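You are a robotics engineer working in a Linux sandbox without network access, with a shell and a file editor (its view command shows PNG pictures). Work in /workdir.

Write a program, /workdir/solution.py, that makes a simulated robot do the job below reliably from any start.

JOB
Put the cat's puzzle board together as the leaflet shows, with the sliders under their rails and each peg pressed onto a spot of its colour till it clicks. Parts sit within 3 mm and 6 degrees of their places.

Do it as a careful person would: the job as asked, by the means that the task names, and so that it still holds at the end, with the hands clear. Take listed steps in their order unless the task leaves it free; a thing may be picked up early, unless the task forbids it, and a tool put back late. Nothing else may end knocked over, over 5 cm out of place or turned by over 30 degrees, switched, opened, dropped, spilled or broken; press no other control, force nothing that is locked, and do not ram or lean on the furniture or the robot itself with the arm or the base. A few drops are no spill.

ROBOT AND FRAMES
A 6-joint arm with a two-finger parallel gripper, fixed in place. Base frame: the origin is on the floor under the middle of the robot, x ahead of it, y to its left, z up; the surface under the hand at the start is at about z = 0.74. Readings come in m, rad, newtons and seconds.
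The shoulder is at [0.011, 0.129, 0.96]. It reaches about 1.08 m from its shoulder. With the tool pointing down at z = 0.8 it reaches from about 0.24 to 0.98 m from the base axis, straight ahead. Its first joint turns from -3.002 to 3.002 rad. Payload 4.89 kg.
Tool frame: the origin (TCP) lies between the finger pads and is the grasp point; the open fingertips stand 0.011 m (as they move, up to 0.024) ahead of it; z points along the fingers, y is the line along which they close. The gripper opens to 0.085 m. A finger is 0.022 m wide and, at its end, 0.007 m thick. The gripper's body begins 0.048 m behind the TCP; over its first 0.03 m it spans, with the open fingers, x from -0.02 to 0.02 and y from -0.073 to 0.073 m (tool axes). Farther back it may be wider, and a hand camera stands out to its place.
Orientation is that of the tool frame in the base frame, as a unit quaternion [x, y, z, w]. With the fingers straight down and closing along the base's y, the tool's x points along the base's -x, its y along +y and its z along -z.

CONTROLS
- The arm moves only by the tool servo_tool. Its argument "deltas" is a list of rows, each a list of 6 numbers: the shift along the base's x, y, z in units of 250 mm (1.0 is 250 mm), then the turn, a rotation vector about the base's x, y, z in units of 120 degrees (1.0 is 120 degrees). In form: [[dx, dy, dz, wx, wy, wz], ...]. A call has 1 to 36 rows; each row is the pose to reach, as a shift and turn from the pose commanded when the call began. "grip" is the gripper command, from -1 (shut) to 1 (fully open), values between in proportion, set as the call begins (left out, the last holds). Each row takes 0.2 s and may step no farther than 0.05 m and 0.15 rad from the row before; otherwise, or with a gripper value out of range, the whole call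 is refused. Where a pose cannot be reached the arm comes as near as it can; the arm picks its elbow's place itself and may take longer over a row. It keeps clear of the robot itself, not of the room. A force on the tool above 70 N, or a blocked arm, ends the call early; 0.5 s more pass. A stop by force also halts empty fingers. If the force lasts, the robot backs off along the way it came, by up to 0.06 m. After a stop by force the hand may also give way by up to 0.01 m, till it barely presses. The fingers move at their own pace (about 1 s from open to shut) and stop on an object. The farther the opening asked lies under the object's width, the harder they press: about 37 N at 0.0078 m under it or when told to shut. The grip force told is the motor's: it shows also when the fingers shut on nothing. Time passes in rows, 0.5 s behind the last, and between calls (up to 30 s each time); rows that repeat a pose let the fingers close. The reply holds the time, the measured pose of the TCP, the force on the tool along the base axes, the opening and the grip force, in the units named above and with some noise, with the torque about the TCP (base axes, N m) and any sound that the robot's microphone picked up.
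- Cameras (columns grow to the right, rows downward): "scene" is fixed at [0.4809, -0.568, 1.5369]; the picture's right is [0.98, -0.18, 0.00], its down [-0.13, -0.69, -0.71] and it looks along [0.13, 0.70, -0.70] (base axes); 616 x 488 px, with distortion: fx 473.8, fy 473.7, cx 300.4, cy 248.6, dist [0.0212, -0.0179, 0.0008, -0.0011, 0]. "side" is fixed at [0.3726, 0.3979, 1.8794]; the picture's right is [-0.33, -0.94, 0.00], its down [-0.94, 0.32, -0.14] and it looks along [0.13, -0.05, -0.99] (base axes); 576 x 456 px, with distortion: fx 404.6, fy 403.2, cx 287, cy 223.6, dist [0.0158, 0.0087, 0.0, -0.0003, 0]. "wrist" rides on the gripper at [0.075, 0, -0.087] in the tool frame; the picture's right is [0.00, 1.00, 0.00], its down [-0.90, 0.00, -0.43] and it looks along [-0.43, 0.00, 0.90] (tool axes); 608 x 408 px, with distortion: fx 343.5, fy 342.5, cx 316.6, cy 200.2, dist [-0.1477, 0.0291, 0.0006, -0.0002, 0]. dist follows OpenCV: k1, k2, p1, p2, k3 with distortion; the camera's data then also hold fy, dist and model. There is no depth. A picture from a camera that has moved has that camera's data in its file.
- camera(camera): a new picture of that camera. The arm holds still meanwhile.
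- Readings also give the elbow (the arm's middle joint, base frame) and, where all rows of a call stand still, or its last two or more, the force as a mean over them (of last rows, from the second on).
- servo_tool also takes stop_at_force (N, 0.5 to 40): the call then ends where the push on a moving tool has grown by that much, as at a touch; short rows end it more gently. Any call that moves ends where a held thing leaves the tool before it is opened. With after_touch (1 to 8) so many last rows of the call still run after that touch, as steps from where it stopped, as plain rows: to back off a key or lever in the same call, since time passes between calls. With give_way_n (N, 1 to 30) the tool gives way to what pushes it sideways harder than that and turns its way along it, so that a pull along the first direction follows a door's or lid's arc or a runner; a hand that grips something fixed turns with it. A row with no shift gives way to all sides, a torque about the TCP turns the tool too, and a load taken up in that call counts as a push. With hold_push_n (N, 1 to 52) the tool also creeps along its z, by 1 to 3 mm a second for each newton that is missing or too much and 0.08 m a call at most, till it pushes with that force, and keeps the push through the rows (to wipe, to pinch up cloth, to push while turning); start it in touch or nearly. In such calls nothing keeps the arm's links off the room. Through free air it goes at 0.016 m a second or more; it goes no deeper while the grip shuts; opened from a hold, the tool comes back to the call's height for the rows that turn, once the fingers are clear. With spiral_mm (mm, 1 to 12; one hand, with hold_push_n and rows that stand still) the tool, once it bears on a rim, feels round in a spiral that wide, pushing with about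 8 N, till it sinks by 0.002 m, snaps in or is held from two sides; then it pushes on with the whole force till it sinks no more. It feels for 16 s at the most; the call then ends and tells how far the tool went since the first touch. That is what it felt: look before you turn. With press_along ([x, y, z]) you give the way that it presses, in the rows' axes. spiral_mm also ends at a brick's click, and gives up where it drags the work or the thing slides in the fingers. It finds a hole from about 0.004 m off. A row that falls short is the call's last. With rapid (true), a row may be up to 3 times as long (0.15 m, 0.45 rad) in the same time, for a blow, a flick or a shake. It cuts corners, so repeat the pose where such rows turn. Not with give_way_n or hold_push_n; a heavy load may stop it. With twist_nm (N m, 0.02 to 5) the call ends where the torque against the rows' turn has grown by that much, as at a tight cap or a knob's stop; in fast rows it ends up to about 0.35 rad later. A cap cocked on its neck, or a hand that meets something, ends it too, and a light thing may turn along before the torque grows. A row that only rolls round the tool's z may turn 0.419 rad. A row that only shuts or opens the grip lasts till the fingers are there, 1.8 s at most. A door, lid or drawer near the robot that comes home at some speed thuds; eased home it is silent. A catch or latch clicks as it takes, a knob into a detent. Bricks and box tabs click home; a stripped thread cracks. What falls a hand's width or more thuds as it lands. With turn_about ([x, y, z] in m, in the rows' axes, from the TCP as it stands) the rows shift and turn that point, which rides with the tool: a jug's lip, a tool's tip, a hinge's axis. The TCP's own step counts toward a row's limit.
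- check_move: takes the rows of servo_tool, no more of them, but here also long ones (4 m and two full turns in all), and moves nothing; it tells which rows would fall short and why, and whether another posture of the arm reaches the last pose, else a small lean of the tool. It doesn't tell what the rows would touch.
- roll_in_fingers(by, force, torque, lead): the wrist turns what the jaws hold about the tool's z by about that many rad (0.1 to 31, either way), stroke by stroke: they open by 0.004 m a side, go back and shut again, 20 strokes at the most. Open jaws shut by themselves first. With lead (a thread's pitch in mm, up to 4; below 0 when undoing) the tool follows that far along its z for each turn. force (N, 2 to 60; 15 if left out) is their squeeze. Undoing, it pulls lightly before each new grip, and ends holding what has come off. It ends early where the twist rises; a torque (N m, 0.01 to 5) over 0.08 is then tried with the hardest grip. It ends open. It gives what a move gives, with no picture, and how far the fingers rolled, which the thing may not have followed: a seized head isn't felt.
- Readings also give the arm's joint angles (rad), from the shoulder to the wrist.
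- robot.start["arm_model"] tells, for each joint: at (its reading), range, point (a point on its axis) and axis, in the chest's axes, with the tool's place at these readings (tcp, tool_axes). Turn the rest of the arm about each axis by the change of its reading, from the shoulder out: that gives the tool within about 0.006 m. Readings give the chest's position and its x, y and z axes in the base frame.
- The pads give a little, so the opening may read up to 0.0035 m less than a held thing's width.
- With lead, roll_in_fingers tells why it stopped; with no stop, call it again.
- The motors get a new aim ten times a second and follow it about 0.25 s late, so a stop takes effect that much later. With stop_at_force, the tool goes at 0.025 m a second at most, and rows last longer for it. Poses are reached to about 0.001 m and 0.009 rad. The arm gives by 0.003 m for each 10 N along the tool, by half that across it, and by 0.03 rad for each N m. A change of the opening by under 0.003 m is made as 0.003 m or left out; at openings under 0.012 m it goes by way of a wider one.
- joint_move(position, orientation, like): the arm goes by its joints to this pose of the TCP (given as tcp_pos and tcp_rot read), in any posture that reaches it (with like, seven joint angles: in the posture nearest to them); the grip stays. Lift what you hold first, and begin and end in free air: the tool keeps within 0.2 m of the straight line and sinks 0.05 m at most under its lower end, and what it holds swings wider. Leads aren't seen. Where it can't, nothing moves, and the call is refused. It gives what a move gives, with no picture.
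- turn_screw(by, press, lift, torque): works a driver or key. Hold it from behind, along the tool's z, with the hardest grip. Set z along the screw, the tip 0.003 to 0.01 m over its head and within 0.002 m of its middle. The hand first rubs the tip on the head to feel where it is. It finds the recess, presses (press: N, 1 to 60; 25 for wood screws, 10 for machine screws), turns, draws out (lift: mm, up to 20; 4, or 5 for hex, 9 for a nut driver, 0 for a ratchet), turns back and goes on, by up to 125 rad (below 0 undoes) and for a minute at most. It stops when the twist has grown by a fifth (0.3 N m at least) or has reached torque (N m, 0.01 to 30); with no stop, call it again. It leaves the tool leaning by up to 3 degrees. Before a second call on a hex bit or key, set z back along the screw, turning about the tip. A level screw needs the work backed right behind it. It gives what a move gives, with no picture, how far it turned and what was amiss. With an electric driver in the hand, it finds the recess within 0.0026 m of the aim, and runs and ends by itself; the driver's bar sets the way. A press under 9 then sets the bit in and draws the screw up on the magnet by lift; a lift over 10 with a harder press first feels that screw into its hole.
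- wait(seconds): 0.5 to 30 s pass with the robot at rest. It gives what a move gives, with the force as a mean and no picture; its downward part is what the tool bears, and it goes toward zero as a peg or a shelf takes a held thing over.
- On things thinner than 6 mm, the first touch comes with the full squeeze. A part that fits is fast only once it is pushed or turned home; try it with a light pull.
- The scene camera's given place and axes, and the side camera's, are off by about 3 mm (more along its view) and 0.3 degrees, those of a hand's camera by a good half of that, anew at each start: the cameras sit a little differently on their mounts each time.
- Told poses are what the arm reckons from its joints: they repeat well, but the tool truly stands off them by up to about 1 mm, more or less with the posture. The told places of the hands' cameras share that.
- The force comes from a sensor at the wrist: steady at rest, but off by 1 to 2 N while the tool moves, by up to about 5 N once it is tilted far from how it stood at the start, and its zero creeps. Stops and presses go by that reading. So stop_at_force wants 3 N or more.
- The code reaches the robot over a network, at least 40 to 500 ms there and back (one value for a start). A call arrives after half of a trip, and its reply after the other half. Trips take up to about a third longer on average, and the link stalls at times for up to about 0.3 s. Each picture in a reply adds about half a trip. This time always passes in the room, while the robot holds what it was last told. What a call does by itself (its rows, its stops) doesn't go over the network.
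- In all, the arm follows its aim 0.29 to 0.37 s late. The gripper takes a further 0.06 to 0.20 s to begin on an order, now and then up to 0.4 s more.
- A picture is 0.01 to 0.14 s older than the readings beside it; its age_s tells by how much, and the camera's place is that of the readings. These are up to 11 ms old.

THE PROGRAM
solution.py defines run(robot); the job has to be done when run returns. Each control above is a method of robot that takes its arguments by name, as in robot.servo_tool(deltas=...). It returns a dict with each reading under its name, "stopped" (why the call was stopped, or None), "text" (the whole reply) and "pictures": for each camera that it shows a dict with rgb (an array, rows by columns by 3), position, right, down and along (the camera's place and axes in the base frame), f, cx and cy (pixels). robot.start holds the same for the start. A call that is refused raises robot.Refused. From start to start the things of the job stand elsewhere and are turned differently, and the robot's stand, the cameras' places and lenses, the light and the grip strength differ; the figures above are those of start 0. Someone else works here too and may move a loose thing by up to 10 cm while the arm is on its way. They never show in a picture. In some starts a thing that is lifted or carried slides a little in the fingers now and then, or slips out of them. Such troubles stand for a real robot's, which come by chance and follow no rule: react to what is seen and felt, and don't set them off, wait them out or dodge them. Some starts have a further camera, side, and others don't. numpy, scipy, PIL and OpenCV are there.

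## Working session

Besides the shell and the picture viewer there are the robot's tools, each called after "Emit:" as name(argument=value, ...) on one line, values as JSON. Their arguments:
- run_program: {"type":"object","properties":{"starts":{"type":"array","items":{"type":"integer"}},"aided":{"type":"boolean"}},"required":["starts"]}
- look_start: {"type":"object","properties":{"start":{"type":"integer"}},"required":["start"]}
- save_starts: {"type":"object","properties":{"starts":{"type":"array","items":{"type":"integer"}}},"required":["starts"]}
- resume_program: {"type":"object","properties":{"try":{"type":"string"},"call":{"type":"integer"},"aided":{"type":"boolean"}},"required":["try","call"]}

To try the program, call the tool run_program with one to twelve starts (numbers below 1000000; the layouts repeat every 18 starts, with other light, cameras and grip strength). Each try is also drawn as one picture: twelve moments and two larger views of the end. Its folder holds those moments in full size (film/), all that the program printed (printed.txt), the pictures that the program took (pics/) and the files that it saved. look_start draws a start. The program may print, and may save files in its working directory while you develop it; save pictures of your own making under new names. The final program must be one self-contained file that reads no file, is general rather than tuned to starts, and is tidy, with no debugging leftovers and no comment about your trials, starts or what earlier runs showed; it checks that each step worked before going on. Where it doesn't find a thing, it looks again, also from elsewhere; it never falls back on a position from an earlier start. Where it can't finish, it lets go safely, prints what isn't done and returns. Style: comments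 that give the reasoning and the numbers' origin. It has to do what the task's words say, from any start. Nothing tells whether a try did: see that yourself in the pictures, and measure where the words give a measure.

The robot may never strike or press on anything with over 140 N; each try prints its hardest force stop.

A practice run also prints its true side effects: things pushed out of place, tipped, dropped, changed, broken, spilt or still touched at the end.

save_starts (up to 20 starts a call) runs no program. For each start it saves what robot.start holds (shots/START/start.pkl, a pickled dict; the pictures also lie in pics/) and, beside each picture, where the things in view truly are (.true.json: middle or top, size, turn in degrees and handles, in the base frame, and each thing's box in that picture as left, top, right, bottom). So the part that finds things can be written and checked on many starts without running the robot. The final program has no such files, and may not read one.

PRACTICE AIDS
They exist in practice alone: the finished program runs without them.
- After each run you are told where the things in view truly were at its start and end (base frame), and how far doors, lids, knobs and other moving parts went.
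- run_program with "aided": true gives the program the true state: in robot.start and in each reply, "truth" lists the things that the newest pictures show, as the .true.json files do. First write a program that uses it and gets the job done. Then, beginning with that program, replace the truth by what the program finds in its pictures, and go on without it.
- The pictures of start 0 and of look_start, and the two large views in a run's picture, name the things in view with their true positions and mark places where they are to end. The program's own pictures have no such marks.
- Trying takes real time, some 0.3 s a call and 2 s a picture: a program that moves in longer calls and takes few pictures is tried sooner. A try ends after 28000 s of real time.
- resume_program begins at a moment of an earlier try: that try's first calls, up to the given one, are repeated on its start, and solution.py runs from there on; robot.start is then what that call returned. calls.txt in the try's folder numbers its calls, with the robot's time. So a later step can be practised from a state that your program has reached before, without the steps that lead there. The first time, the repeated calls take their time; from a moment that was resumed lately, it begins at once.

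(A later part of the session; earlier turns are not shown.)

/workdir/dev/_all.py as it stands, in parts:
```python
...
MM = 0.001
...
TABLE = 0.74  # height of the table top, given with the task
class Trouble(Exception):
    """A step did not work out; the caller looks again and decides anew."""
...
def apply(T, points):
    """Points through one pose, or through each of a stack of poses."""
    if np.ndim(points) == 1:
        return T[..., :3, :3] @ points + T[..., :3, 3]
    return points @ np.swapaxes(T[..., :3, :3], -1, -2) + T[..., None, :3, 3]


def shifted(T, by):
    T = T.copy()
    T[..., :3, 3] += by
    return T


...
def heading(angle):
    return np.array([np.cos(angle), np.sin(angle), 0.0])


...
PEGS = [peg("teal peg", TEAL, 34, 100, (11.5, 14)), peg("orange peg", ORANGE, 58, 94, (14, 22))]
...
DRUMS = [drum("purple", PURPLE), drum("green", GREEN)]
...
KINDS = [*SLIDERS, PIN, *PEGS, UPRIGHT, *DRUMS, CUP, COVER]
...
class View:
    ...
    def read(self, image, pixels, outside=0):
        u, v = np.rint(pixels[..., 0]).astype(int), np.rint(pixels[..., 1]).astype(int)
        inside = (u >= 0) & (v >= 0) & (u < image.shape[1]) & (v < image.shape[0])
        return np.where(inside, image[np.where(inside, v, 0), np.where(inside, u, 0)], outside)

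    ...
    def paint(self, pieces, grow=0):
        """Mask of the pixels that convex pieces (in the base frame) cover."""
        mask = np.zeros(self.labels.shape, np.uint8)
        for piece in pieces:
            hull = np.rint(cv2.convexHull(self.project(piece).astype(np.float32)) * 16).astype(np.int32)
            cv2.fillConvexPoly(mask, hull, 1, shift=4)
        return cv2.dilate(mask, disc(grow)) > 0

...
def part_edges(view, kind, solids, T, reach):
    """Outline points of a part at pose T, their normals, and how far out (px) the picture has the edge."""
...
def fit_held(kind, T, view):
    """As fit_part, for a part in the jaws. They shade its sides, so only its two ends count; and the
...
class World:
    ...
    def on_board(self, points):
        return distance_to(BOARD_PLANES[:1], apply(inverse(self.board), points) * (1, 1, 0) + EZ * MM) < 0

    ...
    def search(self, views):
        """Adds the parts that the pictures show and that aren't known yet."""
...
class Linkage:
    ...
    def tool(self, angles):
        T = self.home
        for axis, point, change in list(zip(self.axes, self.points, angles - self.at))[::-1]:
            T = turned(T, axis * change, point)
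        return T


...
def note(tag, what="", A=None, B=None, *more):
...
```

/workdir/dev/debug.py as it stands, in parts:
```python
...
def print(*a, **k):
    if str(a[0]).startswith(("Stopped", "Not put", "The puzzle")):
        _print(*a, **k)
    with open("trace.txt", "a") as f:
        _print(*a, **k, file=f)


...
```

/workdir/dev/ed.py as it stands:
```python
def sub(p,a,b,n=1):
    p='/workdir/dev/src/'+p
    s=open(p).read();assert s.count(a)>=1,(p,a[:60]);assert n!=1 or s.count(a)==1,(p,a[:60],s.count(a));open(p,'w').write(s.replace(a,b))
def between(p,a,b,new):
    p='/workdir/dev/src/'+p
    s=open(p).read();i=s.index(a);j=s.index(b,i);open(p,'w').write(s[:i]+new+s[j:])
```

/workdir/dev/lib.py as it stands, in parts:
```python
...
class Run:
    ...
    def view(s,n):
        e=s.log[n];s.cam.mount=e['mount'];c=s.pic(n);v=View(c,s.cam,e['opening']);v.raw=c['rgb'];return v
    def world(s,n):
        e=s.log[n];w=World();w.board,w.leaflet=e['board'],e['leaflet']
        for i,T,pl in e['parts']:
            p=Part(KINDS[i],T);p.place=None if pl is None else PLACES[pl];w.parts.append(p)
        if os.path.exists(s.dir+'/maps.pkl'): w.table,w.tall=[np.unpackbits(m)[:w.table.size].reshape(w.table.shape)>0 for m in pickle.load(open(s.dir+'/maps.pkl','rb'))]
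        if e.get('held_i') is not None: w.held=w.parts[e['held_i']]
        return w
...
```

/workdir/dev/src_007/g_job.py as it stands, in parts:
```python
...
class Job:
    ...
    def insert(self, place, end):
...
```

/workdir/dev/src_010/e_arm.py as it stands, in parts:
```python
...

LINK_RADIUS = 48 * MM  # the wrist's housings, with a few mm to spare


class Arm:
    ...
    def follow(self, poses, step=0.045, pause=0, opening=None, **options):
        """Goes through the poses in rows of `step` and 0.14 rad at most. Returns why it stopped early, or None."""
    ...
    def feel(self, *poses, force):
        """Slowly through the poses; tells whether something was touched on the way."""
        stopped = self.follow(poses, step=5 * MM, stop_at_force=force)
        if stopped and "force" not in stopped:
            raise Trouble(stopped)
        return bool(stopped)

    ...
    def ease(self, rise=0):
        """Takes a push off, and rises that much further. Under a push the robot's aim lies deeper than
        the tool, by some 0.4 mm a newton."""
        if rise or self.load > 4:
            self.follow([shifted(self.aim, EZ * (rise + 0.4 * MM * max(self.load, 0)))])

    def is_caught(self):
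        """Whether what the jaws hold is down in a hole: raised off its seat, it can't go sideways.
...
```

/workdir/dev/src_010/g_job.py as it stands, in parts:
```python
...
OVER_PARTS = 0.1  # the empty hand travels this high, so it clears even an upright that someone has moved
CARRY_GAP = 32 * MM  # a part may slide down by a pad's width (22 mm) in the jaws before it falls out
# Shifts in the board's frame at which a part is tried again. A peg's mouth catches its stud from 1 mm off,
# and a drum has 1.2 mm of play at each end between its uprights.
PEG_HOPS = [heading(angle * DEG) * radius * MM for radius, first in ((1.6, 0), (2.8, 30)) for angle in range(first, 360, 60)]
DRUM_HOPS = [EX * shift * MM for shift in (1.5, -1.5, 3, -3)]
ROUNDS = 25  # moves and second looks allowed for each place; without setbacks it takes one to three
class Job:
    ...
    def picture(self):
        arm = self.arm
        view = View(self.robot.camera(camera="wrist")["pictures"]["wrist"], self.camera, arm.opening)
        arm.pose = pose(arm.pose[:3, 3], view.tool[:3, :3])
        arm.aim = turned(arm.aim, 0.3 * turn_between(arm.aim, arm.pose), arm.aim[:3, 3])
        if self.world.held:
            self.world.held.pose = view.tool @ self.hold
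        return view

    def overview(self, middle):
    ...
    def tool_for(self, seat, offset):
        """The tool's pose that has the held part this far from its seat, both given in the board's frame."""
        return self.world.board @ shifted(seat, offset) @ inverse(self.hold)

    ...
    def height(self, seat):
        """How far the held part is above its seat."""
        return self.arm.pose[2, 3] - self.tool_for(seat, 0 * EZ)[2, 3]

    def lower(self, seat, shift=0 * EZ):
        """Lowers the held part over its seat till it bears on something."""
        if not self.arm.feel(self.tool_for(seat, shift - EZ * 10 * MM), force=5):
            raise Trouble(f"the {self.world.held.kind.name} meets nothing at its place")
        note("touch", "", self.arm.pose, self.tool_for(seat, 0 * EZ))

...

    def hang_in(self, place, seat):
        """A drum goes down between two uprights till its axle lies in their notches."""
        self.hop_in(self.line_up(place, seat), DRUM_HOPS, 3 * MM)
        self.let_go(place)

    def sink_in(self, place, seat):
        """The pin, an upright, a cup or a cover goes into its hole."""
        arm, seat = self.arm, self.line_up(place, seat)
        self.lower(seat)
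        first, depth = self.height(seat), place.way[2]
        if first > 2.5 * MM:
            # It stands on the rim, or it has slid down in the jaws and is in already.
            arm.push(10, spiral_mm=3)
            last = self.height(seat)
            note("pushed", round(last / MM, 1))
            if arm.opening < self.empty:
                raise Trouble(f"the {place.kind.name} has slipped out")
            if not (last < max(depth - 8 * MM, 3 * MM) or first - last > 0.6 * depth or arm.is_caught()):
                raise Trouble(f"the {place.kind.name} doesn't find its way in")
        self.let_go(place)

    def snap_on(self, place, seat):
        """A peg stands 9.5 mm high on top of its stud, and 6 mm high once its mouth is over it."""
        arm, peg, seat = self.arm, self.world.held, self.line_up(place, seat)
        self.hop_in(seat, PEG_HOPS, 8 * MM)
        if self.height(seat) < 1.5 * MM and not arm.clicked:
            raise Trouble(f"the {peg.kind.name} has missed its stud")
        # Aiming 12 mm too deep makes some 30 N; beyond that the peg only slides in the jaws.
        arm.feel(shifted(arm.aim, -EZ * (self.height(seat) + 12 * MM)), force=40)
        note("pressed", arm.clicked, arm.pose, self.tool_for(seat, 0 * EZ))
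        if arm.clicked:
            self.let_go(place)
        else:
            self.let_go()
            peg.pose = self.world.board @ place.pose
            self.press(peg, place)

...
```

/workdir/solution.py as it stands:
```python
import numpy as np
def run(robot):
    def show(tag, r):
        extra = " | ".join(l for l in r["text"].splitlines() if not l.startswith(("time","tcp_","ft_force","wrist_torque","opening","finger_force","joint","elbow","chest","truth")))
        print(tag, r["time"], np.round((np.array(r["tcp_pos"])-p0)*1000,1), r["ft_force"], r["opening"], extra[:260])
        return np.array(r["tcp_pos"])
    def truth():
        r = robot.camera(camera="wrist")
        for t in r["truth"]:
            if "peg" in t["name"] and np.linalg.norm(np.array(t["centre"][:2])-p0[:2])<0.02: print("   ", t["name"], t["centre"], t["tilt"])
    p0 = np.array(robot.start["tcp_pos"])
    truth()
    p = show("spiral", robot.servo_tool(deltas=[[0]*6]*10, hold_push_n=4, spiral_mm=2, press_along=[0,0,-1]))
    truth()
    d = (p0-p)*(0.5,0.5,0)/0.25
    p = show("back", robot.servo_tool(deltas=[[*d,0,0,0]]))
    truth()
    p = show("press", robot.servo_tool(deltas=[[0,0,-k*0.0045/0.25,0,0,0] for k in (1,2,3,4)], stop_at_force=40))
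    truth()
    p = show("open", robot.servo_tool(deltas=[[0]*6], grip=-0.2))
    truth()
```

```bash
cd /workdir; cp dev/solution_010.py solution.py; cat dev/lib.py; cat dev/t9.py
```

```text
import glob,pickle,time,sys
_src=''.join(open(f).read() for f in sorted(glob.glob('/workdir/dev/src/*.py')))+'\nVERBOSE=[0]\n'+open('/workdir/dev/debug.py').read().split('def _same')[0].replace('r = lambda ms','if not VERBOSE[0]: return\n    r = lambda ms')
open('/workdir/dev/_all.py','w').write(_src.replace('def print(','def _unused('))
sys.path.insert(0,'/workdir/dev')
from _all import *
np.set_printoptions(precision=3,suppress=True,linewidth=200)
PAL=np.array([(0,0,0),(90,130,110),(230,210,170),(120,60,40),(255,255,255),(130,130,140),(25,25,25),(200,90,60),(255,0,0),(255,255,0),(0,60,255),(0,255,255),(255,140,0),(0,220,0),(170,0,255)],np.uint8)
def loadp(run): return pickle.load(open(f'/workdir/runs/{run}/pics.pkl','rb'))
def mkviews(P):
    cams={k:Camera() for k in('scene','side','wrist')}
    return cams,[View(c,cams[c['cam']],c['opening'] if c['cam']=='wrist' else None) for c in P]
def grid(ims,n,name='/workdir/dev/v/p.png',s=1):
    h=max(i.shape[0] for i in ims);w=max(i.shape[1] for i in ims)
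    ims=[np.pad(i.astype(np.uint8),((0,h-i.shape[0]),(0,w-i.shape[1]),(0,0))) for i in ims]
    while len(ims)%n: ims.append(ims[0]*0)
    im=np.vstack([np.hstack(ims[k:k+n]) for k in range(0,len(ims),n)])
    cv2.imwrite(name,cv2.resize(im,None,fx=s,fy=s,interpolation=cv2.INTER_AREA if s<1 else cv2.INTER_CUBIC)[:,:,::-1])
def draw(im,v,pieces,col=(255,0,255)):
    m=v.paint(pieces).astype(np.uint8);im[(cv2.dilate(m,np.ones((3,3),np.uint8))-m)>0]=col
import json,os
from PIL import Image
class Run:
    def __init__(s,name):
        s.dir=f'/workdir/runs/{name}';s.log={e['n']:e for e in pickle.load(open(s.dir+'/log.pkl','rb'))};s.cam=Camera()
        fs=sorted((f for f in glob.glob(s.dir+'/pics/*.json') if not f.split('/')[-1].startswith('000_') and 'true' not in f),key=lambda f:int(f.split('/')[-1].split('_')[0]))
        assert len(fs)==len(s.log),(len(fs),len(s.log))
        s.files=dict(zip(sorted(s.log),[f[:-5] for f in fs]))
        for n in sorted(s.log)[:3]: s.view(n)
    def pic(s,n):
        f=s.files[n];c=json.load(open(f+'.json'));c['rgb']=np.array(Image.open(f+'.png').convert('RGB'));return c
    def view(s,n):
        e=s.log[n];s.cam.mount=e['mount'];c=s.pic(n);v=View(c,s.cam,e['opening']);v.raw=c['rgb'];return v
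    def world(s,n):
        e=s.log[n];w=World();w.board,w.leaflet=e['board'],e['leaflet']
        for i,T,pl in e['parts']:
            p=Part(KINDS[i],T);p.place=None if pl is None else PLACES[pl];w.parts.append(p)
        if os.path.exists(s.dir+'/maps.pkl'): w.table,w.tall=[np.unpackbits(m)[:w.table.size].reshape(w.table.shape)>0 for m in pickle.load(open(s.dir+'/maps.pkl','rb'))]
        if e.get('held_i') is not None: w.held=w.parts[e['held_i']]
        return w
def show_edges(v,kind,T,reach=5,s=2,box=None,solids=()):
    im=cv2.resize(v.raw,None,fx=s,fy=s,interpolation=cv2.INTER_CUBIC)
    pts,nr,out=part_edges(v,kind,solids,T,reach);px=v.project(pts)
    for p,n,o in zip(px,nr,out):
        cv2.circle(im,tuple(np.int32((p+.5)*s)),1,(255,0,255) if np.isfinite(o) else (255,0,0),-1)
        if np.isfinite(o) and abs(o)>1.3: cv2.circle(im,tuple(np.int32((p+n*o+.5)*s)),1,(255,255,255),-1)
    return im if box is None else im[box[1]*s:box[3]*s,box[0]*s:box[2]*s]
from lib import *
import re
import multiprocessing as mp
np.set_printoptions(precision=1)
def fit_held(kind,T,view):
    view.labels[view.labels==CLAY]=ORANGE
    def ends(view,at,reach):
        points,normals,out=part_edges(view,kind,[],at,reach)
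        keep=abs(normals[:,1])>0.5
        return points[keep],normals[keep],out[keep]
    axes=view.tool[:3,:3];pads=apply(view.tool,EZ*(tip_lead(view.opening)-8*MM))
    spread=np.array([.4*MM,.4*MM,.3*MM,(5 if kind in DRUMS else .2)*DEG,.3*DEG,.2*DEG])
    out=[]
    for swing in (0,-8,8,-18,18,-35,35,-60,60,-90,90,-135,135,180):
        for slide in (0,6,12,18):
            S=shifted(turned(T,axes[:,1]*swing*DEG,pads),-EZ*slide*MM)
            F,a,c=fit_pose(S,[view],ends,kind.middle,spread,axes=axes,reaches=(10,6,3))
            out.append((a,swing,slide,F,c))
    return out
def one(d):
    R=Run(d.split('/')[-1]);res=[]
    for n,e in R.log.items():
        if e['held'] and KINDS[e['held'][0]] in PEGS+DRUMS and e['opening']>0.015:
            kind=KINDS[e['held'][0]];hold=e['held'][1]
            v=R.view(n);T=v.tool@hold
            if abs(T[2,2])<0.9 and kind in PEGS: continue
            if v.tool[2,2]>-0.9 or not R.world(n).on_board(T[:3,3]): continue
            t0=time.time();fits=fit_held(kind,T,v);t0=time.time()-t0
            a,_,_,F,cnt=fits[0];b=max(fits[1:],key=lambda f:f[0])
            A=v.tool[:3,:3]
            c=apply(T,kind.middle)
            ts=[t for t in e['truth'] or [] if kind.name.split()[0] in t['name'] and np.linalg.norm(t['centre']-c)<0.03]
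            res.append(' '.join(map(str,(d[-9:].replace('start',''),n,kind.name[:3],(apply(F,kind.middle)-c)@A/MM,np.degrees(turn_between(T,F))@A[:,:2],round(a,2),cnt,'alt',round(b[0],2),b[1:3],('true %s %d'%((ts[0]['centre']-c)@A/MM,ts[0]['tilt'])) if ts else '','!!' if b[0]>a+.1 else ''))))
    return res
if __name__=='__main__':
    for r in sum(mp.Pool(2).map(one,[d for d in sorted(glob.glob(f'/workdir/runs/{sys.argv[1]}')) if os.path.exists(d+'/log.pkl')]),[]): print(r)
```

```bash
cd /workdir/dev; cat > t11.py <<'E'
from lib import *
import multiprocessing as mp
np.set_printoptions(precision=1)
def one(d):
    R=Run(d.split('/')[-1]);res=[]
    for n,e in R.log.items():
        if e['held'] and KINDS[e['held'][0]] not in PEGS+DRUMS and e['opening']>0.010:
            kind=KINDS[e['held'][0]];hold=e['held'][1]
            v=R.view(n);T=v.tool@hold
            if abs(T[2,2])<0.95 or v.tool[2,2]>-0.9 or not R.world(n).on_board(T[:3,3]) or T[2,3]>TABLE+0.1: continue
            F,a=fit_held(kind,T,v);A=v.tool[:3,:3];c=apply(T,kind.middle)
            key={'cover':'cup cover','cup':'treat cup'}.get(kind.name,kind.name)
            ts=sorted((t for t in e['truth'] or [] if key in t['name']),key=lambda t:np.linalg.norm(t['centre']-c))
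            if not ts: continue
            pts,nr,out=part_edges(v,kind,[],T,3);cnt=int((abs(nr[:,1])>.5).sum())
            res.append((kind.name.split()[-1],d.split('/')[-1],n,a,cnt,(apply(F,kind.middle)-c)@A/MM,(ts[0]['centre']-c)@A/MM,ts[0]['tilt'],round(e['opening']*1000)))
    return res
if __name__=='__main__':
    res=sum(mp.Pool(2).map(one,[d for d in sorted(glob.glob('/workdir/runs/0[01][089]_start*')) if os.path.exists(d+'/log.pkl')]),[])
    pickle.dump(res,open('v/held.pkl','wb'))
    for k in sorted({r[0] for r in res}):
        rs=[r for r in res if r[0]==k]
        bad=lambda r:np.linalg.norm(r[6])>2.5 or 3<r[7]<177
        print(k,len(rs),'good a pct',np.round(np.percentile([r[3] for r in rs if not bad(r)],[0,3,10,25,50,90])*100),'count',np.percentile([r[4] for r in rs],[0,10,50]))
        for r in rs:
            if bad(r) or r[3]<.55 or np.linalg.norm(r[5])>2.5: print('   ','BAD ' if bad(r) else 'good',r[1],r[2],'a %.2f'%r[3],*r[4:])
E
time python t11.py
```

```text
cover 54 good a pct [61. 65. 73. 78. 87. 96.] count [60. 62. 66.]
    BAD  009_start16 569 a 0.69 78 [-1.2 -0.2 -0.2] [-2.5  0.1  0.5] 0 18
cup 62 good a pct [  6.  20.  47.  65.  74. 100.] count [92.  95.1 97. ]
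    BAD  008_start0 568 a 0.00 97 [0. 0. 0.] [0.7 0.8 7.2] 0 45
    good 008_start0 614 a 0.46 98 [ 3.7  0.6 -0.8] [1.6 0.8 0.2] 0 46
    BAD  008_start0 686 a 0.13 93 [-2.   1.1 -1.9] [ 1.8  1.6 -7.2] 6 46
    BAD  008_start0 735 a 0.46 97 [ 1.1 -0.1  0.4] [2.6 0.7 0.2] 5 45
    good 008_start0 795 a 0.36 98 [2.5 0.8 0.1] [0.9 1.  0.4] 0 46
    good 008_start0 867 a 0.51 97 [ 3.5  0.1 -0.8] [1.  0.1 0.3] 0 45
    good 008_start0 937 a 0.36 97 [ 3.9  0.1 -0.7] [1.5 0.3 0. ] 0 45
    BAD  008_start0 1026 a 0.16 94 [-2.9  0.3 -2.7] [ 1.2 -0.2 -8.2] 7 46
    BAD  008_start15 685 a 0.71 98 [-1.2 -0.1  0.1] [-2.6 -0.   0. ] 0 45
    good 009_start0 631 a 0.06 97 [ 1.4 -0.1  0.5] [1.8 0.6 0.4] 0 45
    good 009_start0 651 a 0.15 97 [0.9 0.3 0.4] [ 0.5  0.8 -0.4] 0 46
    BAD  009_start10 621 a 0.60 96 [-0.8  0.5  2.6] [-0.7 -0.7  3.5] 1 45
    BAD  009_start11 576 a 0.66 97 [0.7 0.  0.2] [ 2.  -1.7 -0.1] 0 46
    BAD  009_start2 621 a 0.40 100 [3.7 0.1 1.1] [ 1.   0.2 10.6] 0 45
    good 010_start17 641 a 0.55 96 [0.1 0.4 0.2] [-0.6 -0.7  0.1] 0 46
    good 010_start17 661 a 0.24 96 [0.3 0.3 0.2] [-0.5 -0.8 -0.2] 1 45
pin 34 good a pct [ 0.  0.  0.  0. 20. 54.] count [35. 37. 38.]
    good 008_start0 121 a 0.50 37 [ 0.5 -0.   0.3] [ 1.9  0.7 -0. ] 0 18
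    good 008_start1 184 a 0.40 38 [0.6 0.3 0.4] [ 1.2  0.6 -0.8] 0 18
    good 008_start11 96 a 0.25 39 [ 0.4 -0.5  0.3] [ 1.1 -1.2 -0.5] 2 18
    good 008_start15 144 a 0.10 37 [ 0.7 -0.1  0.5] [-1.7 -0.  -0. ] 0 18
    good 008_start3 97 a 0.25 39 [0.4 0.1 0.3] [ 1.5  1.  -0.3] 2 18
    good 008_start4 141 a 0.33 37 [0.9 0.4 0.5] [ 2.  -0.2  0. ] 1 18
    good 008_start7 95 a 0.20 38 [0.2 0.  0.1] [ 0.6 -0.4 -0.5] 1 18
    good 008_start8 109 a 0.00 38 [0. 0. 0.] [ 0.3 -0.9 -0.1] 1 18
    good 008_start9 132 a 0.17 38 [ 0.3 -0.   0.1] [ 1.2 -0.2 -0. ] 0 18
    good 009_start0 151 a 0.40 37 [0.2 0.  0.3] [1.4 1.6 0.3] 1 18
    good 009_start10 113 a 0.00 37 [0. 0. 0.] [-0.8 -0.8 -0.7] 2 18
    good 009_start11 118 a 0.12 39 [ 1.8 -0.6  1.1] [ 0.6 -1.7  0.1] 2 18
    good 009_start12 127 a 0.00 37 [0. 0. 0.] [-1.5  0.  -0. ] 0 18
    good 009_start13 99 a 0.00 39 [0. 0. 0.] [ 0.9 -1.6  0.1] 1 18
    good 009_start14 120 a 0.23 38 [ 0.3 -0.2  0.4] [0.4 1.2 0.5] 0 18
    good 009_start16 119 a 0.15 38 [-0.5  0.6  0.3] [-1.4  0.8  0.2] 1 18
    BAD  009_start4 99 a 0.33 37 [0.5 0.1 0.3] [ 2.7 -0.5  0.1] 1 18
    good 009_start5 119 a 0.30 35 [ 0.3 -0.4  0.1] [-0.1  0.2 -0.5] 0 18
    good 009_start8 159 a 0.00 38 [0. 0. 0.] [ 0.1 -0.9 -0.8] 1 18
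    good 010_start1 97 a 0.47 39 [0.2 0.4 0.2] [ 0.6  1.1 -0.5] 1 18
    good 010_start10 113 a 0.00 37 [0. 0. 0.] [-0.1 -0.2 -0. ] 1 18
    good 010_start11 97 a 0.17 39 [ 2.3 -0.1  1.5] [ 0.8 -1.6 -0.1] 2 18
    good 010_start12 98 a 0.00 37 [0. 0. 0.] [-1.5 -0.9 -0.1] 1 18
    good 010_start13 99 a 0.23 37 [ 0.3 -0.5  0.2] [ 0.4 -0.7 -0.1] 0 18
    good 010_start15 123 a 0.00 37 [0. 0. 0.] [-2.2 -0.4 -0.4] 1 18
    good 010_start17 98 a 0.42 35 [-0.3  0.2 -0.1] [ 0.2 -1.  -0.2] 1 18
    good 010_start18 99 a 0.00 38 [0. 0. 0.] [ 0.5  0.2 -0.2] 0 18
    good 010_start3 97 a 0.40 37 [ 0.3 -0.3  0.2] [ 1.2  1.5 -0.5] 1 18
    good 010_start7 98 a 0.00 39 [0. 0. 0.] [ 0.9  0.4 -0. ] 0 18
    good 010_start9 113 a 0.00 38 [0. 0. 0.] [ 1.3  0.4 -0.4] 0 18
slider 104 good a pct [ 71.  88.  93.  97.  99. 100.] count [56.  63.3 67. ]
    BAD  008_start4 106 a 0.32 62 [2.8 1.1 1.1] [3.4 1.6 6.8] 9 18
    BAD  009_start0 31 a 1.00 66 [ 0.3 -0.2  0.6] [2.5 0.3 0.1] 0 18
    BAD  009_start5 75 a 0.40 65 [1.7 0.5 2.5] [ 1.1 -0.4  5.3] 0 18
upright 90 good a pct [21. 25. 30. 37. 45. 50.] count [29. 32. 34.]
    good 008_start0 466 a 0.50 35 [-0.2 -0.  -0.4] [ 0.8  0.3 -0.2] 0 14
    good 008_start0 486 a 0.42 34 [-0.2  0.  -0.1] [ 1.4  0.7 -0.1] 0 14
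    BAD  008_start1 521 a 0.00 34 [0. 0. 0.] [ 0.7  0.7 18.4] 2 14
    good 008_start1 549 a 0.30 34 [ 0.1 -0.  -0.5] [ 1.8  1.  -0.7] 0 14
    BAD  008_start1 568 a 0.17 34 [ 0.1 -0.  -0.6] [1.2 1.5 5.2] 0 14
    good 008_start1 590 a 0.50 32 [-0.4 -0.  -0.4] [ 0.7  0.8 -0.3] 0 14
    BAD  008_start14 399 a 0.00 34 [0. 0. 0.] [51.5  1.  -8.5] 83 14
    good 008_start14 434 a 0.50 34 [-0.  -0.  -0.4] [ 0.6  0.3 -0.2] 0 14
    good 008_start14 469 a 0.47 34 [-0.1  0.  -0.3] [0.4 0.4 0.5] 0 14
    good 008_start15 483 a 0.45 37 [-0.1 -0.  -0.8] [-1.  -0.5 -0.6] 0 14
    good 008_start15 505 a 0.50 36 [-0.2  0.  -0.6] [-1.2 -0.3 -0.4] 0 14
    BAD  008_start15 525 a 0.50 36 [0.6 0.1 1. ] [-0.9 -0.5 17.4] 1 14
    good 008_start15 602 a 0.47 36 [-0.7 -0.  -0.6] [-1.4 -0.5 -0.1] 0 14
    good 008_start3 462 a 0.50 33 [-0.3  0.  -0.7] [ 0.3  0.8 -0.1] 0 14
    good 008_start3 481 a 0.45 34 [-0.3 -0.  -0.6] [0.9 1.  0. ] 0 14
    good 008_start3 500 a 0.50 34 [-0.1  0.  -0.4] [0.8 1.2 0.4] 0 14
    BAD  008_start7 431 a 0.00 34 [0. 0. 0.] [ 1.2 -0.3  6.4] 0 14
    good 008_start7 454 a 0.33 33 [ 0.1  0.  -0.3] [ 0.7  0.2 -0.2] 0 14
    good 008_start7 474 a 0.38 34 [ 0.2 -0.  -0. ] [ 1.2 -0.3  0.5] 0 14
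    good 008_start9 437 a 0.50 101 [ 0.3 -0.2 -0.5] [ 0.3  0.6 -0.9] 0 44
    good 008_start9 456 a 0.47 33 [-0.1 -0.  -0.6] [ 1.8 -0.3 -0.2] 0 14
    good 008_start9 475 a 0.53 34 [-0.  -0.  -0.7] [ 2.3 -0.2 -0.1] 0 14
    BAD  009_start0 513 a 0.50 34 [ 1.  -0.   1.3] [ 0.7  1.1 13.6] 3 14
    good 009_start0 534 a 0.47 34 [ 0.1  0.  -0.2] [1.8 0.7 0.4] 0 14
    good 009_start10 491 a 0.35 33 [ 0. -0.  0.] [1.4 0.1 0.1] 0 14
    good 009_start10 511 a 0.28 33 [ 0.   0.  -0.5] [ 0.9 -0.8 -0.3] 0 14
    BAD  009_start10 533 a 0.00 33 [0. 0. 0.] [ 0.8 -0.8 22.9] 1 14
    BAD  009_start11 435 a 0.45 34 [ 0.3  0.  -0. ] [ 2.4 -1.   0.3] 0 14
    good 009_start11 470 a 0.53 35 [-0.4 -0.  -0.6] [ 1.5 -0.8 -0. ] 0 14
    good 009_start11 490 a 0.25 34 [-0.4 -0.  -0.3] [ 1.2 -1.2 -0.3] 0 14
    good 009_start14 434 a 0.47 34 [-0.2  0.  -0.3] [-0.1  0.4  0.2] 0 14
    BAD  009_start14 469 a 0.10 35 [ 0.6 -0.   0.5] [-0.3  0.9  6.6] 0 14
    good 009_start14 490 a 0.47 34 [-0.3  0.  -0.3] [-0.4  1.3  0.2] 0 14
    good 009_start16 404 a 0.45 34 [-0.6  0.  -0.7] [0.3 1.  0.2] 0 14
    good 009_start16 425 a 0.47 34 [-0.5 -0.  -0.6] [ 0.2  0.7 -0. ] 0 14
    good 009_start16 446 a 0.45 33 [-0.3 -0.  -0.3] [-0.3  1.4 -0.3] 0 14
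    good 009_start2 519 a 0.33 33 [-0.1  0.  -0.7] [ 0.3 -0.3  0.3] 0 14
    good 009_start2 539 a 0.33 30 [-0.4 -0.  -0.5] [-0.2 -0.  -0.4] 0 14
    good 009_start2 560 a 0.45 32 [-0.  -0.  -0.6] [ 0.6 -0.6 -0.8] 0 14
    good 009_start4 404 a 0.30 100 [ 0.4 -0.2  0.2] [1.5 0.2 0.3] 0 44
    good 009_start4 425 a 0.50 35 [-0.1 -0.  -0.5] [ 0.7 -0.9  0.3] 0 14
    good 009_start4 446 a 0.21 109 [ 0.6 -0.3 -0.1] [ 2.1  0.5 -0.4] 0 44
    good 009_start5 408 a 0.45 32 [-0.1 -0.  -0.4] [ 0.8 -0.3 -0.6] 0 14
    BAD  009_start5 444 a 0.00 32 [0. 0. 0.] [ 0.3 -0.6  4.6] 1 14
    good 009_start5 467 a 0.45 32 [-0.4 -0.  -0.7] [-0.2 -0.2  0.2] 0 14
    good 009_start6 449 a 0.47 33 [-0.4  0.  -0.7] [0.8 1.2 0.4] 0 14
    good 009_start6 469 a 0.35 34 [ 0.1 -0.  -0.5] [1.7 1.  0.5] 0 14
    good 009_start6 490 a 0.38 34 [-0.1  0.  -0.5] [1.  0.7 0.3] 0 14
    good 009_start8 434 a 0.50 34 [-0.1  0.  -0.3] [ 0.2 -0.  -0.5] 0 14
    good 009_start8 454 a 0.30 35 [ 0.1 -0.  -0.3] [ 1.  -0.4  0.3] 1 14
    good 009_start8 488 a 0.38 34 [-0.2  0.  -0.3] [ 1.  -0.5 -0.1] 0 14
    good 010_start1 544 a 0.25 34 [-0.1  0.  -0.7] [0.7 0.9 0.2] 0 14
    good 010_start1 565 a 0.35 34 [-0.4 -0.  -0.4] [ 0.9  0.8 -0.5] 0 14
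    good 010_start1 587 a 0.47 33 [-0.5 -0.  -0.3] [ 0.   1.3 -0.1] 0 14
    good 010_start10 818 a 0.40 34 [ 0.5 -0.  -0.2] [ 0.8 -0.6  0.5] 0 14
    good 010_start10 839 a 0.25 34 [-0.3  0.  -0.4] [ 0.6 -0.4  0.4] 0 14
    good 010_start10 860 a 0.42 35 [ 0.2 -0.  -0.2] [ 0.9 -0.9  0.3] 0 14
    BAD  010_start11 471 a 0.50 33 [0.2 0.  0.2] [ 2.7 -1.8 -0. ] 0 14
    good 010_start11 507 a 0.50 34 [-0.1 -0.  -0.5] [ 1.2 -0.9 -0.4] 0 14
    good 010_start11 527 a 0.35 34 [-0.3  0.  -0.6] [ 1.4 -0.8 -0.2] 0 14
    good 010_start12 536 a 0.50 34 [ 0.3  0.  -0.2] [ 0.6 -0.1  0.2] 0 14
    good 010_start12 558 a 0.50 34 [-0.5 -0.  -0.7] [-0.1  0.1 -0.4] 0 14
    good 010_start12 578 a 0.40 34 [-0.1  0.1 -0.7] [ 0.4  0.2 -0.1] 0 14
    good 010_start13 512 a 0.45 34 [ 0.1  0.  -0.2] [ 1.7 -1.1 -0.4] 0 14
    good 010_start13 533 a 0.50 36 [-0.  -0.  -0.6] [ 1.4 -0.9 -0.3] 0 14
    good 010_start13 553 a 0.47 34 [-0.1 -0.  -0.4] [ 1.2 -0.7 -0.3] 0 14
    good 010_start15 620 a 0.50 37 [-0.2 -0.  -0.7] [-1.   0.3 -0.1] 0 14
    good 010_start15 663 a 0.42 37 [-0.5 -0.  -0.8] [-1.2 -0.1 -1. ] 0 14
    good 010_start17 538 a 0.50 33 [-0.3 -0.  -0.6] [ 0.1 -0.7 -0.2] 0 14
    good 010_start17 559 a 0.42 33 [ 0.  -0.  -0.2] [ 1.1 -0.  -0.2] 0 14
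    good 010_start17 580 a 0.50 32 [ 0.3 -0.  -0.2] [ 1.6 -0.2 -0.4] 0 14
    good 010_start18 553 a 0.30 34 [-0.5 -0.  -0.9] [ 0.4 -0.  -0.6] 0 14
    good 010_start18 574 a 0.42 34 [ 0.2 -0.  -0.5] [1.2 0.1 0.1] 0 14
    BAD  010_start2 493 a 0.00 32 [0. 0. 0.] [ 4.2 -0.1 19. ] 14 14
    BAD  010_start2 547 a 0.47 103 [0.9 0.1 1.1] [-1.3  0.1  2.3] 0 44
    BAD  010_start2 567 a 0.45 29 [ 0.7 -0.   1.4] [1.  0.3 2.3] 0 14
    good 010_start2 587 a 0.53 33 [-0.4 -0.  -0.9] [-0.3  0.   0.3] 0 14
    good 010_start3 425 a 0.47 34 [-0.6 -0.  -0.8] [0.2 1.7 0.5] 0 14
    good 010_start3 446 a 0.47 34 [-0.2  0.  -0.4] [0.9 1.5 0.5] 0 14
    good 010_start3 467 a 0.47 34 [-0.3 -0.  -0.5] [ 1.   1.7 -0.1] 0 14
    good 010_start7 686 a 0.45 33 [-0.4 -0.  -0.3] [0.6 0.5 0. ] 0 14
    good 010_start7 707 a 0.33 32 [ 0.2  0.  -0.4] [ 1.1 -0.4 -0.9] 0 14
    good 010_start7 727 a 0.38 33 [-0.  -0.  -0.3] [ 0.6  0.2 -0.2] 0 14
    good 010_start9 623 a 0.30 34 [-0.2  0.  -0.6] [ 2.   0.7 -0.5] 0 14
    good 010_start9 643 a 0.47 32 [ 0.  -0.  -0.8] [ 1.7  0.1 -0.3] 0 14
    good 010_start9 663 a 0.35 34 [-0.1  0.  -0.4] [ 1.9 -0.  -0.6] 0 14
real	0m18.083s
user	0m27.266s
sys	0m1.040s
```

```bash
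cd /workdir; python - <<'E'
import glob,re
for d in sorted(glob.glob('/workdir/runs/009_start*')+glob.glob('/workdir/runs/010_start*')):
    L=open(d+'/trace.txt').read().splitlines()
    cur='';touch='';tr=''
    for i,l in enumerate(L):
        if l.startswith('=='): cur=l[3:].split(' t=')[0]
        if '# TRUE held' in l: tr=re.sub(r'.*in tool ','',l)
        m=re.match(r'  # touch\s+d=\[(.*?)\]',l)
        if m: touch=m[1].split()[-1]
        if 'spiral_mm' in l and 'peg' not in cur and 'drum' not in cur:
            went=re.search(r'touch: (\[.*?\])',l)
            rest=[]
            for k in L[i+1:]:
                if k.startswith('=='): break
                rest.append(k)
            pushed=next((k.split()[-1] for k in rest if '# pushed' in k),'')
            caught=any("'stop_at_force': 4" in k and 'stopped' in k for k in rest[:5])
            sb=next((k[9:50] for k in rest if k.startswith('Setback')),'')
            print(d[-11:].replace('start',''),l.split()[0],cur,touch,'>',pushed,[round(x*1000) for x in eval(went[1])] if went else '', 'SANK' if 'it sank' in l else '', 'caught' if caught else '',tr,sb)
E
```

```text
/009_0 516 upright 30.2 > 15.9 [1, 0, -14] SANK  [ 0.5  0.3 13.8] tilt 3 for 0 
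009_10 116 stop pin 15.2 > -0.4 [0, 0, -16] SANK  [-0.5 -0.2 -0.7] tilt 2 for 0 
009_10 514 upright 16.1 > -0.1 [0, 0, -16] SANK  [ 0.8 -0.3 -0.4] tilt 0 for 0 
009_10 536 upright 22.8 > 22.2 [0, -1, 0]  caught [ 1.  -0.3 22.7] tilt 1 for 0 
009_10 624 cup 18. > 3.3 [-4, 0, 0] SANK  [-0.8 -0.2  3.1] tilt 1 for 0 
009_11 121 stop pin 15.9 > -0.6 [0, 0, -16] SANK  [ 0.3 -1.   0.1] tilt 2 for 0 
009_11 493 upright 16.9 > 0.2 [2, 0, 0] SANK  [ 1.1 -0.4 -0.1] tilt 0 for 0 
009_14 472 upright 6. > 6.1 [1, 1, 0] SANK  [0.  0.3 6.6] tilt 0 for 0 
009_16 449 upright 15.7 > -0.1 [1, 0, 0]   [-0.2  0.8 -0.1] tilt 0 for 0 
/009_2 542 upright 16.9 > 0.1 [2, 0, -17] SANK  [ 0.8  0.2 -0.3] tilt 0 for 0 
/009_2 563 upright 16.3 > -0.1 [1, 0, -17] SANK  [ 1.4 -0.5 -0.7] tilt 0 for 0 
/009_2 624 cup 10.2 > 9.8 [-2, 0, 0] SANK caught [ 1.7  0.3 10.6] tilt 0 for 0 
/009_4 428 upright 17. > 0.2 [0, 0, -16] SANK  [ 0.6 -0.1  0.4] tilt 0 for 0 
/009_5 122 stop pin 15.6 > -0.2 [-3, 1, 0] SANK  [-0.2 -0.5 -0.6] tilt 0 for 0 
/009_5 411 upright 15.8 > 0.4 [0, 2, 0] SANK  [ 0.9 -1.2 -0.2] tilt 0 for 0 
/009_5 447 upright 5.2 > 4.7 [-3, -2, 0]   [ 0.3 -1.3  4.6] tilt 1 for 0 
/009_6 472 upright 16.9 > 0.1 [0, 1, -17] SANK  [1.7 0.3 0.7] tilt 0 for 0 
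/009_6 553 cup 15.2 > -0.3 [-2, 2, 0] SANK  [ 0.4 -0.3  0.1] tilt 0 for 0 
/010_1 681 cup 16.6 > 2.3 [0, 0, -15] SANK  [-0.3  0.5  0.1] tilt 0 for 0 
010_10 821 upright 15.7 > 0.3 [1, 0, 0] SANK  [0.7 0.1 0.2] tilt 0 for 0 
010_10 863 upright 17.2 > 0.2 [0, -2, -17] SANK  [ 1.  -0.3  0.3] tilt 0 for 0 
010_11 474 upright 16.3 > 0.3 [1, 0, -16] SANK  [ 2.5 -1.  -0.1] tilt 0 for 0 
010_12 539 upright 15.6 > 0.2 [1, 0, 0]   [1.4 0.4 0.3] tilt 0 for 0 
010_12 581 upright 14.5 > 0.2 [1, 0, 0] SANK  [1.2 0.5 0.1] tilt 0 for 0 
010_13 515 upright 16.1 > 0.0 [1, 0, -16] SANK  [ 1.6 -0.4 -0.4] tilt 0 for 0 
010_15 126 stop pin 15.8 > -0.3 [-2, -1, 0] SANK  [-1.5 -0.8  0.1] tilt 1 for 0 
010_15 623 upright 15.2 > -0.2 [-1, 0, 0]   [-0.   0.2  0.1] tilt 0 for 0 
010_17 101 stop pin 16.2 > -0.1 [-3, 0, 0] SANK  [ 0.4 -0.6 -0.2] tilt 1 for 0 
010_17 541 upright 15.9 > -0.1 [0, 0, 0] SANK  [ 0.4 -0.   0.1] tilt 0 for 0 
010_17 583 upright 17. > 0.0 [1, 0, -17] SANK  [ 1.7  0.1 -0.5] tilt 0 for 0 
010_17 664 cup 15.3 > -1.5 [-2, -2, -2]   [-0.1 -0.3 -0.2] tilt 1 for 0 
010_18 556 upright 16.1 > -0.1 [0, 0, -16] SANK  [-0.5 -0.6 -0.5] tilt 0 for 0 
010_18 577 upright 15.5 > 0.1 [0, 1, 0] SANK  [ 0.5 -0.6  0.3] tilt 0 for 0 
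010_18 598 upright 16.3 > 0.3 [0, 0, -16] SANK  [-0.4  0.2 -0.2] tilt 0 for 0 
/010_2 496 upright 32.4 > 29.7 [-8, -2, -3]  caught [ 4.6  0.4 19.1] tilt 14 for 0 the upright doesn't sit in its place
/010_2 550 upright 2.9 > 3.1 [1, 0, 0] SANK  [-1.4  0.5  2.9] tilt 0 for 0 
/010_3 100 stop pin 15.9 > -1.2 [1, 2, -1]   [ 1.4  0.9 -0.6] tilt 1 for 0 
/010_3 428 upright 16.2 > 0.1 [-1, 1, -16] SANK  [0.5 0.9 0.3] tilt 0 for 0 
/010_3 449 upright 16.9 > 0.2 [0, 0, -16] SANK  [1.  0.7 0.5] tilt 0 for 0 
/010_9 666 upright 15.6 > -0.3 [-1, 0, 0]   [ 1.8 -0.3 -0.3] tilt 0 for 0 
```

```bash
cd /workdir; python - <<'E'
import glob,re
for d in sorted(glob.glob('/workdir/runs/010_start*')):
    L=open(d+'/trace.txt').read().splitlines()
    cur=None;rows=[]
    for l in L:
        if l.startswith('=='):
            if cur and rows and ('drum' in cur): print(d[-7:],cur[3:9],' '.join(rows))
            cur=l;rows=[]
        m=re.match(r'  # held\s+d=.*\] ([\d.]+) (\S+) (\S+) (\S+)',l)
        if m: rows.append('held '+m[1])
        m=re.match(r'  # upright\s+d=\[(.*?)\].*\] ([\d.]+)',l)
        if m: rows.append('up [%s] %s'%(m[1],m[2]))
        m=re.match(r'  # touch\s+d=\[(.*?)\]',l)
        if m:
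            v=[float(x) for x in m[1].split()]; rows.append('(%.1f,%.1f|%.1f)'%tuple(v))
        if cur and '# judge '+cur[3:9] in l: rows.append('judge '+' '.join(l.split()[-2:]))
E
python - <<'E'
import sys; sys.path.insert(0,'/workdir/dev')
from ed import *
sub('g_job.py','''# Shifts in the board's frame at which a part is tried again. A peg's mouth catches its stud from 1 mm off,
# and a drum has 1.2 mm of play at each end between its uprights.
PEG_HOPS = [heading(angle * DEG) * radius * MM for radius, first in ((1.6, 0), (2.8, 30)) for angle in range(first, 360, 60)]
''','''# Shifts in the board's frame at which a part is tried again. Under a firm push a peg's mouth finds its stud
# from about 1 mm off, and a drum has 1.2 mm of play at each end between its uprights.
PEG_HOPS = [heading(angle * DEG) * radius * MM for radius, first in ((1.3, 0), (2.4, 30)) for angle in range(first, 360, 60)]
''')
sub('g_job.py','''            self.world.held.pose = view.tool @ self.hold
        return view''','''            self.world.held.pose = view.tool @ self.hold
            view.fingers |= view.paint(self.world.held.pieces, grow=3)
        return view''')
between('g_job.py','    def lower(self, seat','    def hang_in','''    def lower(self, seat, shift=0 * EZ, force=5):
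        """Lowers the held part over its seat till it bears on something."""
        if not self.arm.feel(self.tool_for(seat, shift - EZ * (8 * MM + force * GIVE)), force=force):
            raise Trouble(f"the {self.world.held.kind.name} meets nothing at its place")
        note("touch", "", self.arm.pose, self.tool_for(seat, 0 * EZ))

    def hop_in(self, seat, hops, height, force):
        """Lowers the held part, here and then at each of the hops, till it gets below a height over its seat.
        Dragging it round in a spiral would swing it in the jaws."""
        arm, hops = self.arm, list(hops)
        self.lower(seat, force=force)
        while self.height(seat) > height and not arm.clicked:
            if not hops:
                raise Trouble(f"the {self.world.held.kind.name} doesn't find its way in")
            hop, up = hops.pop(0), EZ * 5 * MM
            arm.follow([shifted(arm.aim, up), self.tool_for(seat, hop + EZ * self.height(seat) + up)])
            self.lower(seat, hop, force)

''')
sub('g_job.py','DRUM_HOPS, 3 * MM)','DRUM_HOPS, 3 * MM, force=5)')
sub('g_job.py','PEG_HOPS, 8 * MM)','PEG_HOPS, 8 * MM, force=18)')
sub('g_job.py','''            if not (last < max(depth - 8 * MM, 3 * MM) or first - last > 0.6 * depth or arm.is_caught()):''','''            sunk = last < max(depth - 8 * MM, 3 * MM) or first - last > 0.6 * depth
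            if not (sunk or (last < SLIDE and arm.is_caught())):''')
sub('g_job.py','''CARRY_GAP = 32 * MM  # a part may slide down by a pad's width (22 mm) in the jaws before it falls out
''','''SLIDE = 24 * MM  # a part may slide down by about a pad's width (22 mm) in the jaws before it falls out
CARRY_GAP = SLIDE + 8 * MM
''')
sub('e_arm.py','''LINK_RADIUS = 48 * MM  # the wrist's housings, with a few mm to spare
''','''LINK_RADIUS = 48 * MM  # the wrist's housings, with a few mm to spare
GIVE = 0.4 * MM  # under a push the robot's aim lies deeper than the tool, by about this much a newton
''')
sub('e_arm.py','''        """Takes a push off, and rises that much further. Under a push the robot's aim lies deeper than
        the tool, by some 0.4 mm a newton."""''','''        """Takes a push off, and rises that much further."""''')
sub('e_arm.py','rise + 0.4 * MM * max(self.load, 0)','rise + GIVE * max(self.load, 0)')
E
cat dev/ed.py; grep -n "def hang_in" -B3 -A3 dev/src/g_job.py; dev/build.sh
```

```text
_start1 purple up [-0.1  0.7  0. ] 0.9 held 0.93 (0.1,0.1|-0.3) judge 0.85 0.7
_start1 green  up [-0.2 -0.   0. ] 0.97 held 0.93 (0.2,-0.3|-0.2) judge 0.87 0.35
start10 purple up [-0.  -0.1  0. ] 0.89 held 0.91 (0.4,-0.1|-0.5) judge 0.84 0.37
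start10 green  up [0.1 0.3 0. ] 0.84 held 0.83 (0.2,-0.1|-0.8) judge 0.87 0.01
start11 purple up [-0.2 -0.5  0. ] 0.9 held 0.93 (0.1,0.1|-0.5) judge 0.87 0.87
start11 green  up [-0.2  0.4  0. ] 0.94 held 0.91 (0.3,0.4|-0.7) judge 0.87 0.5
start12 purple up [0. 0. 0.] 0.0 held 0.77 (0.2,0.0|-0.6) judge 0.87 0.24
start12 green  up [ 0. -0.  0.] 0.95 held 0.84 (0.5,0.1|-0.2) judge 0.86 0.33
start13 purple up [-0.3  0.4  0. ] 0.99 held 1.0 (0.6,-0.5|-0.5) judge 0.82 0.54
start13 green  up [-0.3  0.2  0. ] 0.98 held 0.92 (0.3,-0.4|-0.4) judge 0.75 0.37
start15 purple up [-0.3  0.5  0. ] 0.89 held 0.92 (0.4,0.3|-0.6) judge 0.85 0.5
start15 green  up [-0.2  0.1  0. ] 0.85 held 0.92 (0.3,-0.3|-0.3) judge 0.86 0.66
start17 purple up [-0.3 -0.2  0. ] 0.91 held 0.92 (-0.1,0.5|-0.5) judge 0.88 0.24
start17 green  up [-0.4 -0.3  0. ] 0.97 held 0.92 (0.5,0.1|-0.4) judge 0.83 0.54
start18 purple up [0.1 0.4 0. ] 0.89 held 0.91 (0.4,0.2|-0.3) judge 0.79 0.37
start18 green  up [0.1 0.1 0. ] 0.81 held 0.9 (-0.2,0.3|-0.3) judge 0.75 0.22
_start2 purple up [-0.2  0.8  0. ] 0.78 held 0.92 (-0.6,-0.1|-0.0) judge 0.85 0.26
_start2 green  up [-0.1 -0.1  0. ] 0.98 held 0.91 (-0.0,0.1|-0.0) judge 0.9 -0.26
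_start3 purple up [-0.5 -0.2  0. ] 0.86 held 0.86 (0.1,0.2|-0.3) judge 0.79 0.86
_start3 green  up [-0.3 -0.1  0. ] 0.97 held 0.92 (-0.1,0.5|-0.3) judge 0.71 0.53
_start7 purple up [-0.1  0.9  0. ] 0.75 held 0.93 (0.4,0.5|-0.2) judge 0.8 0.37
_start7 green  up [-0.1  0.2  0. ] 0.83 held 0.85 (0.4,0.6|-0.3) judge 0.89 0.47
_start9 purple up [-0.   0.9  0. ] 0.69 held 0.92 (-0.2,0.2|0.0) judge 0.82 0.39
_start9 green  up [0.1 0.2 0. ] 0.97 held 0.9 (0.3,0.2|-0.0) judge 0.86 0.56
def sub(p,a,b,n=1):
    p='/workdir/dev/src/'+p
    s=open(p).read();assert s.count(a)>=1,(p,a[:60]);assert n!=1 or s.count(a)==1,(p,a[:60],s.count(a));open(p,'w').write(s.replace(a,b))
def between(p,a,b,new):
    p='/workdir/dev/src/'+p
    s=open(p).read();i=s.index(a);j=s.index(b,i);open(p,'w').write(s[:i]+new+s[j:])
272-            arm.follow([shifted(arm.aim, up), self.tool_for(seat, hop + EZ * self.height(seat) + up)])
273-            self.lower(seat, hop, force)
274-
275:    def hang_in(self, place, seat):
276-        """A drum goes down between two uprights till its axle lies in their notches."""
277-        self.hop_in(self.line_up(place, seat), DRUM_HOPS, 3 * MM, force=5)
278-        self.let_go(place)
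1860 ../solution.py
```

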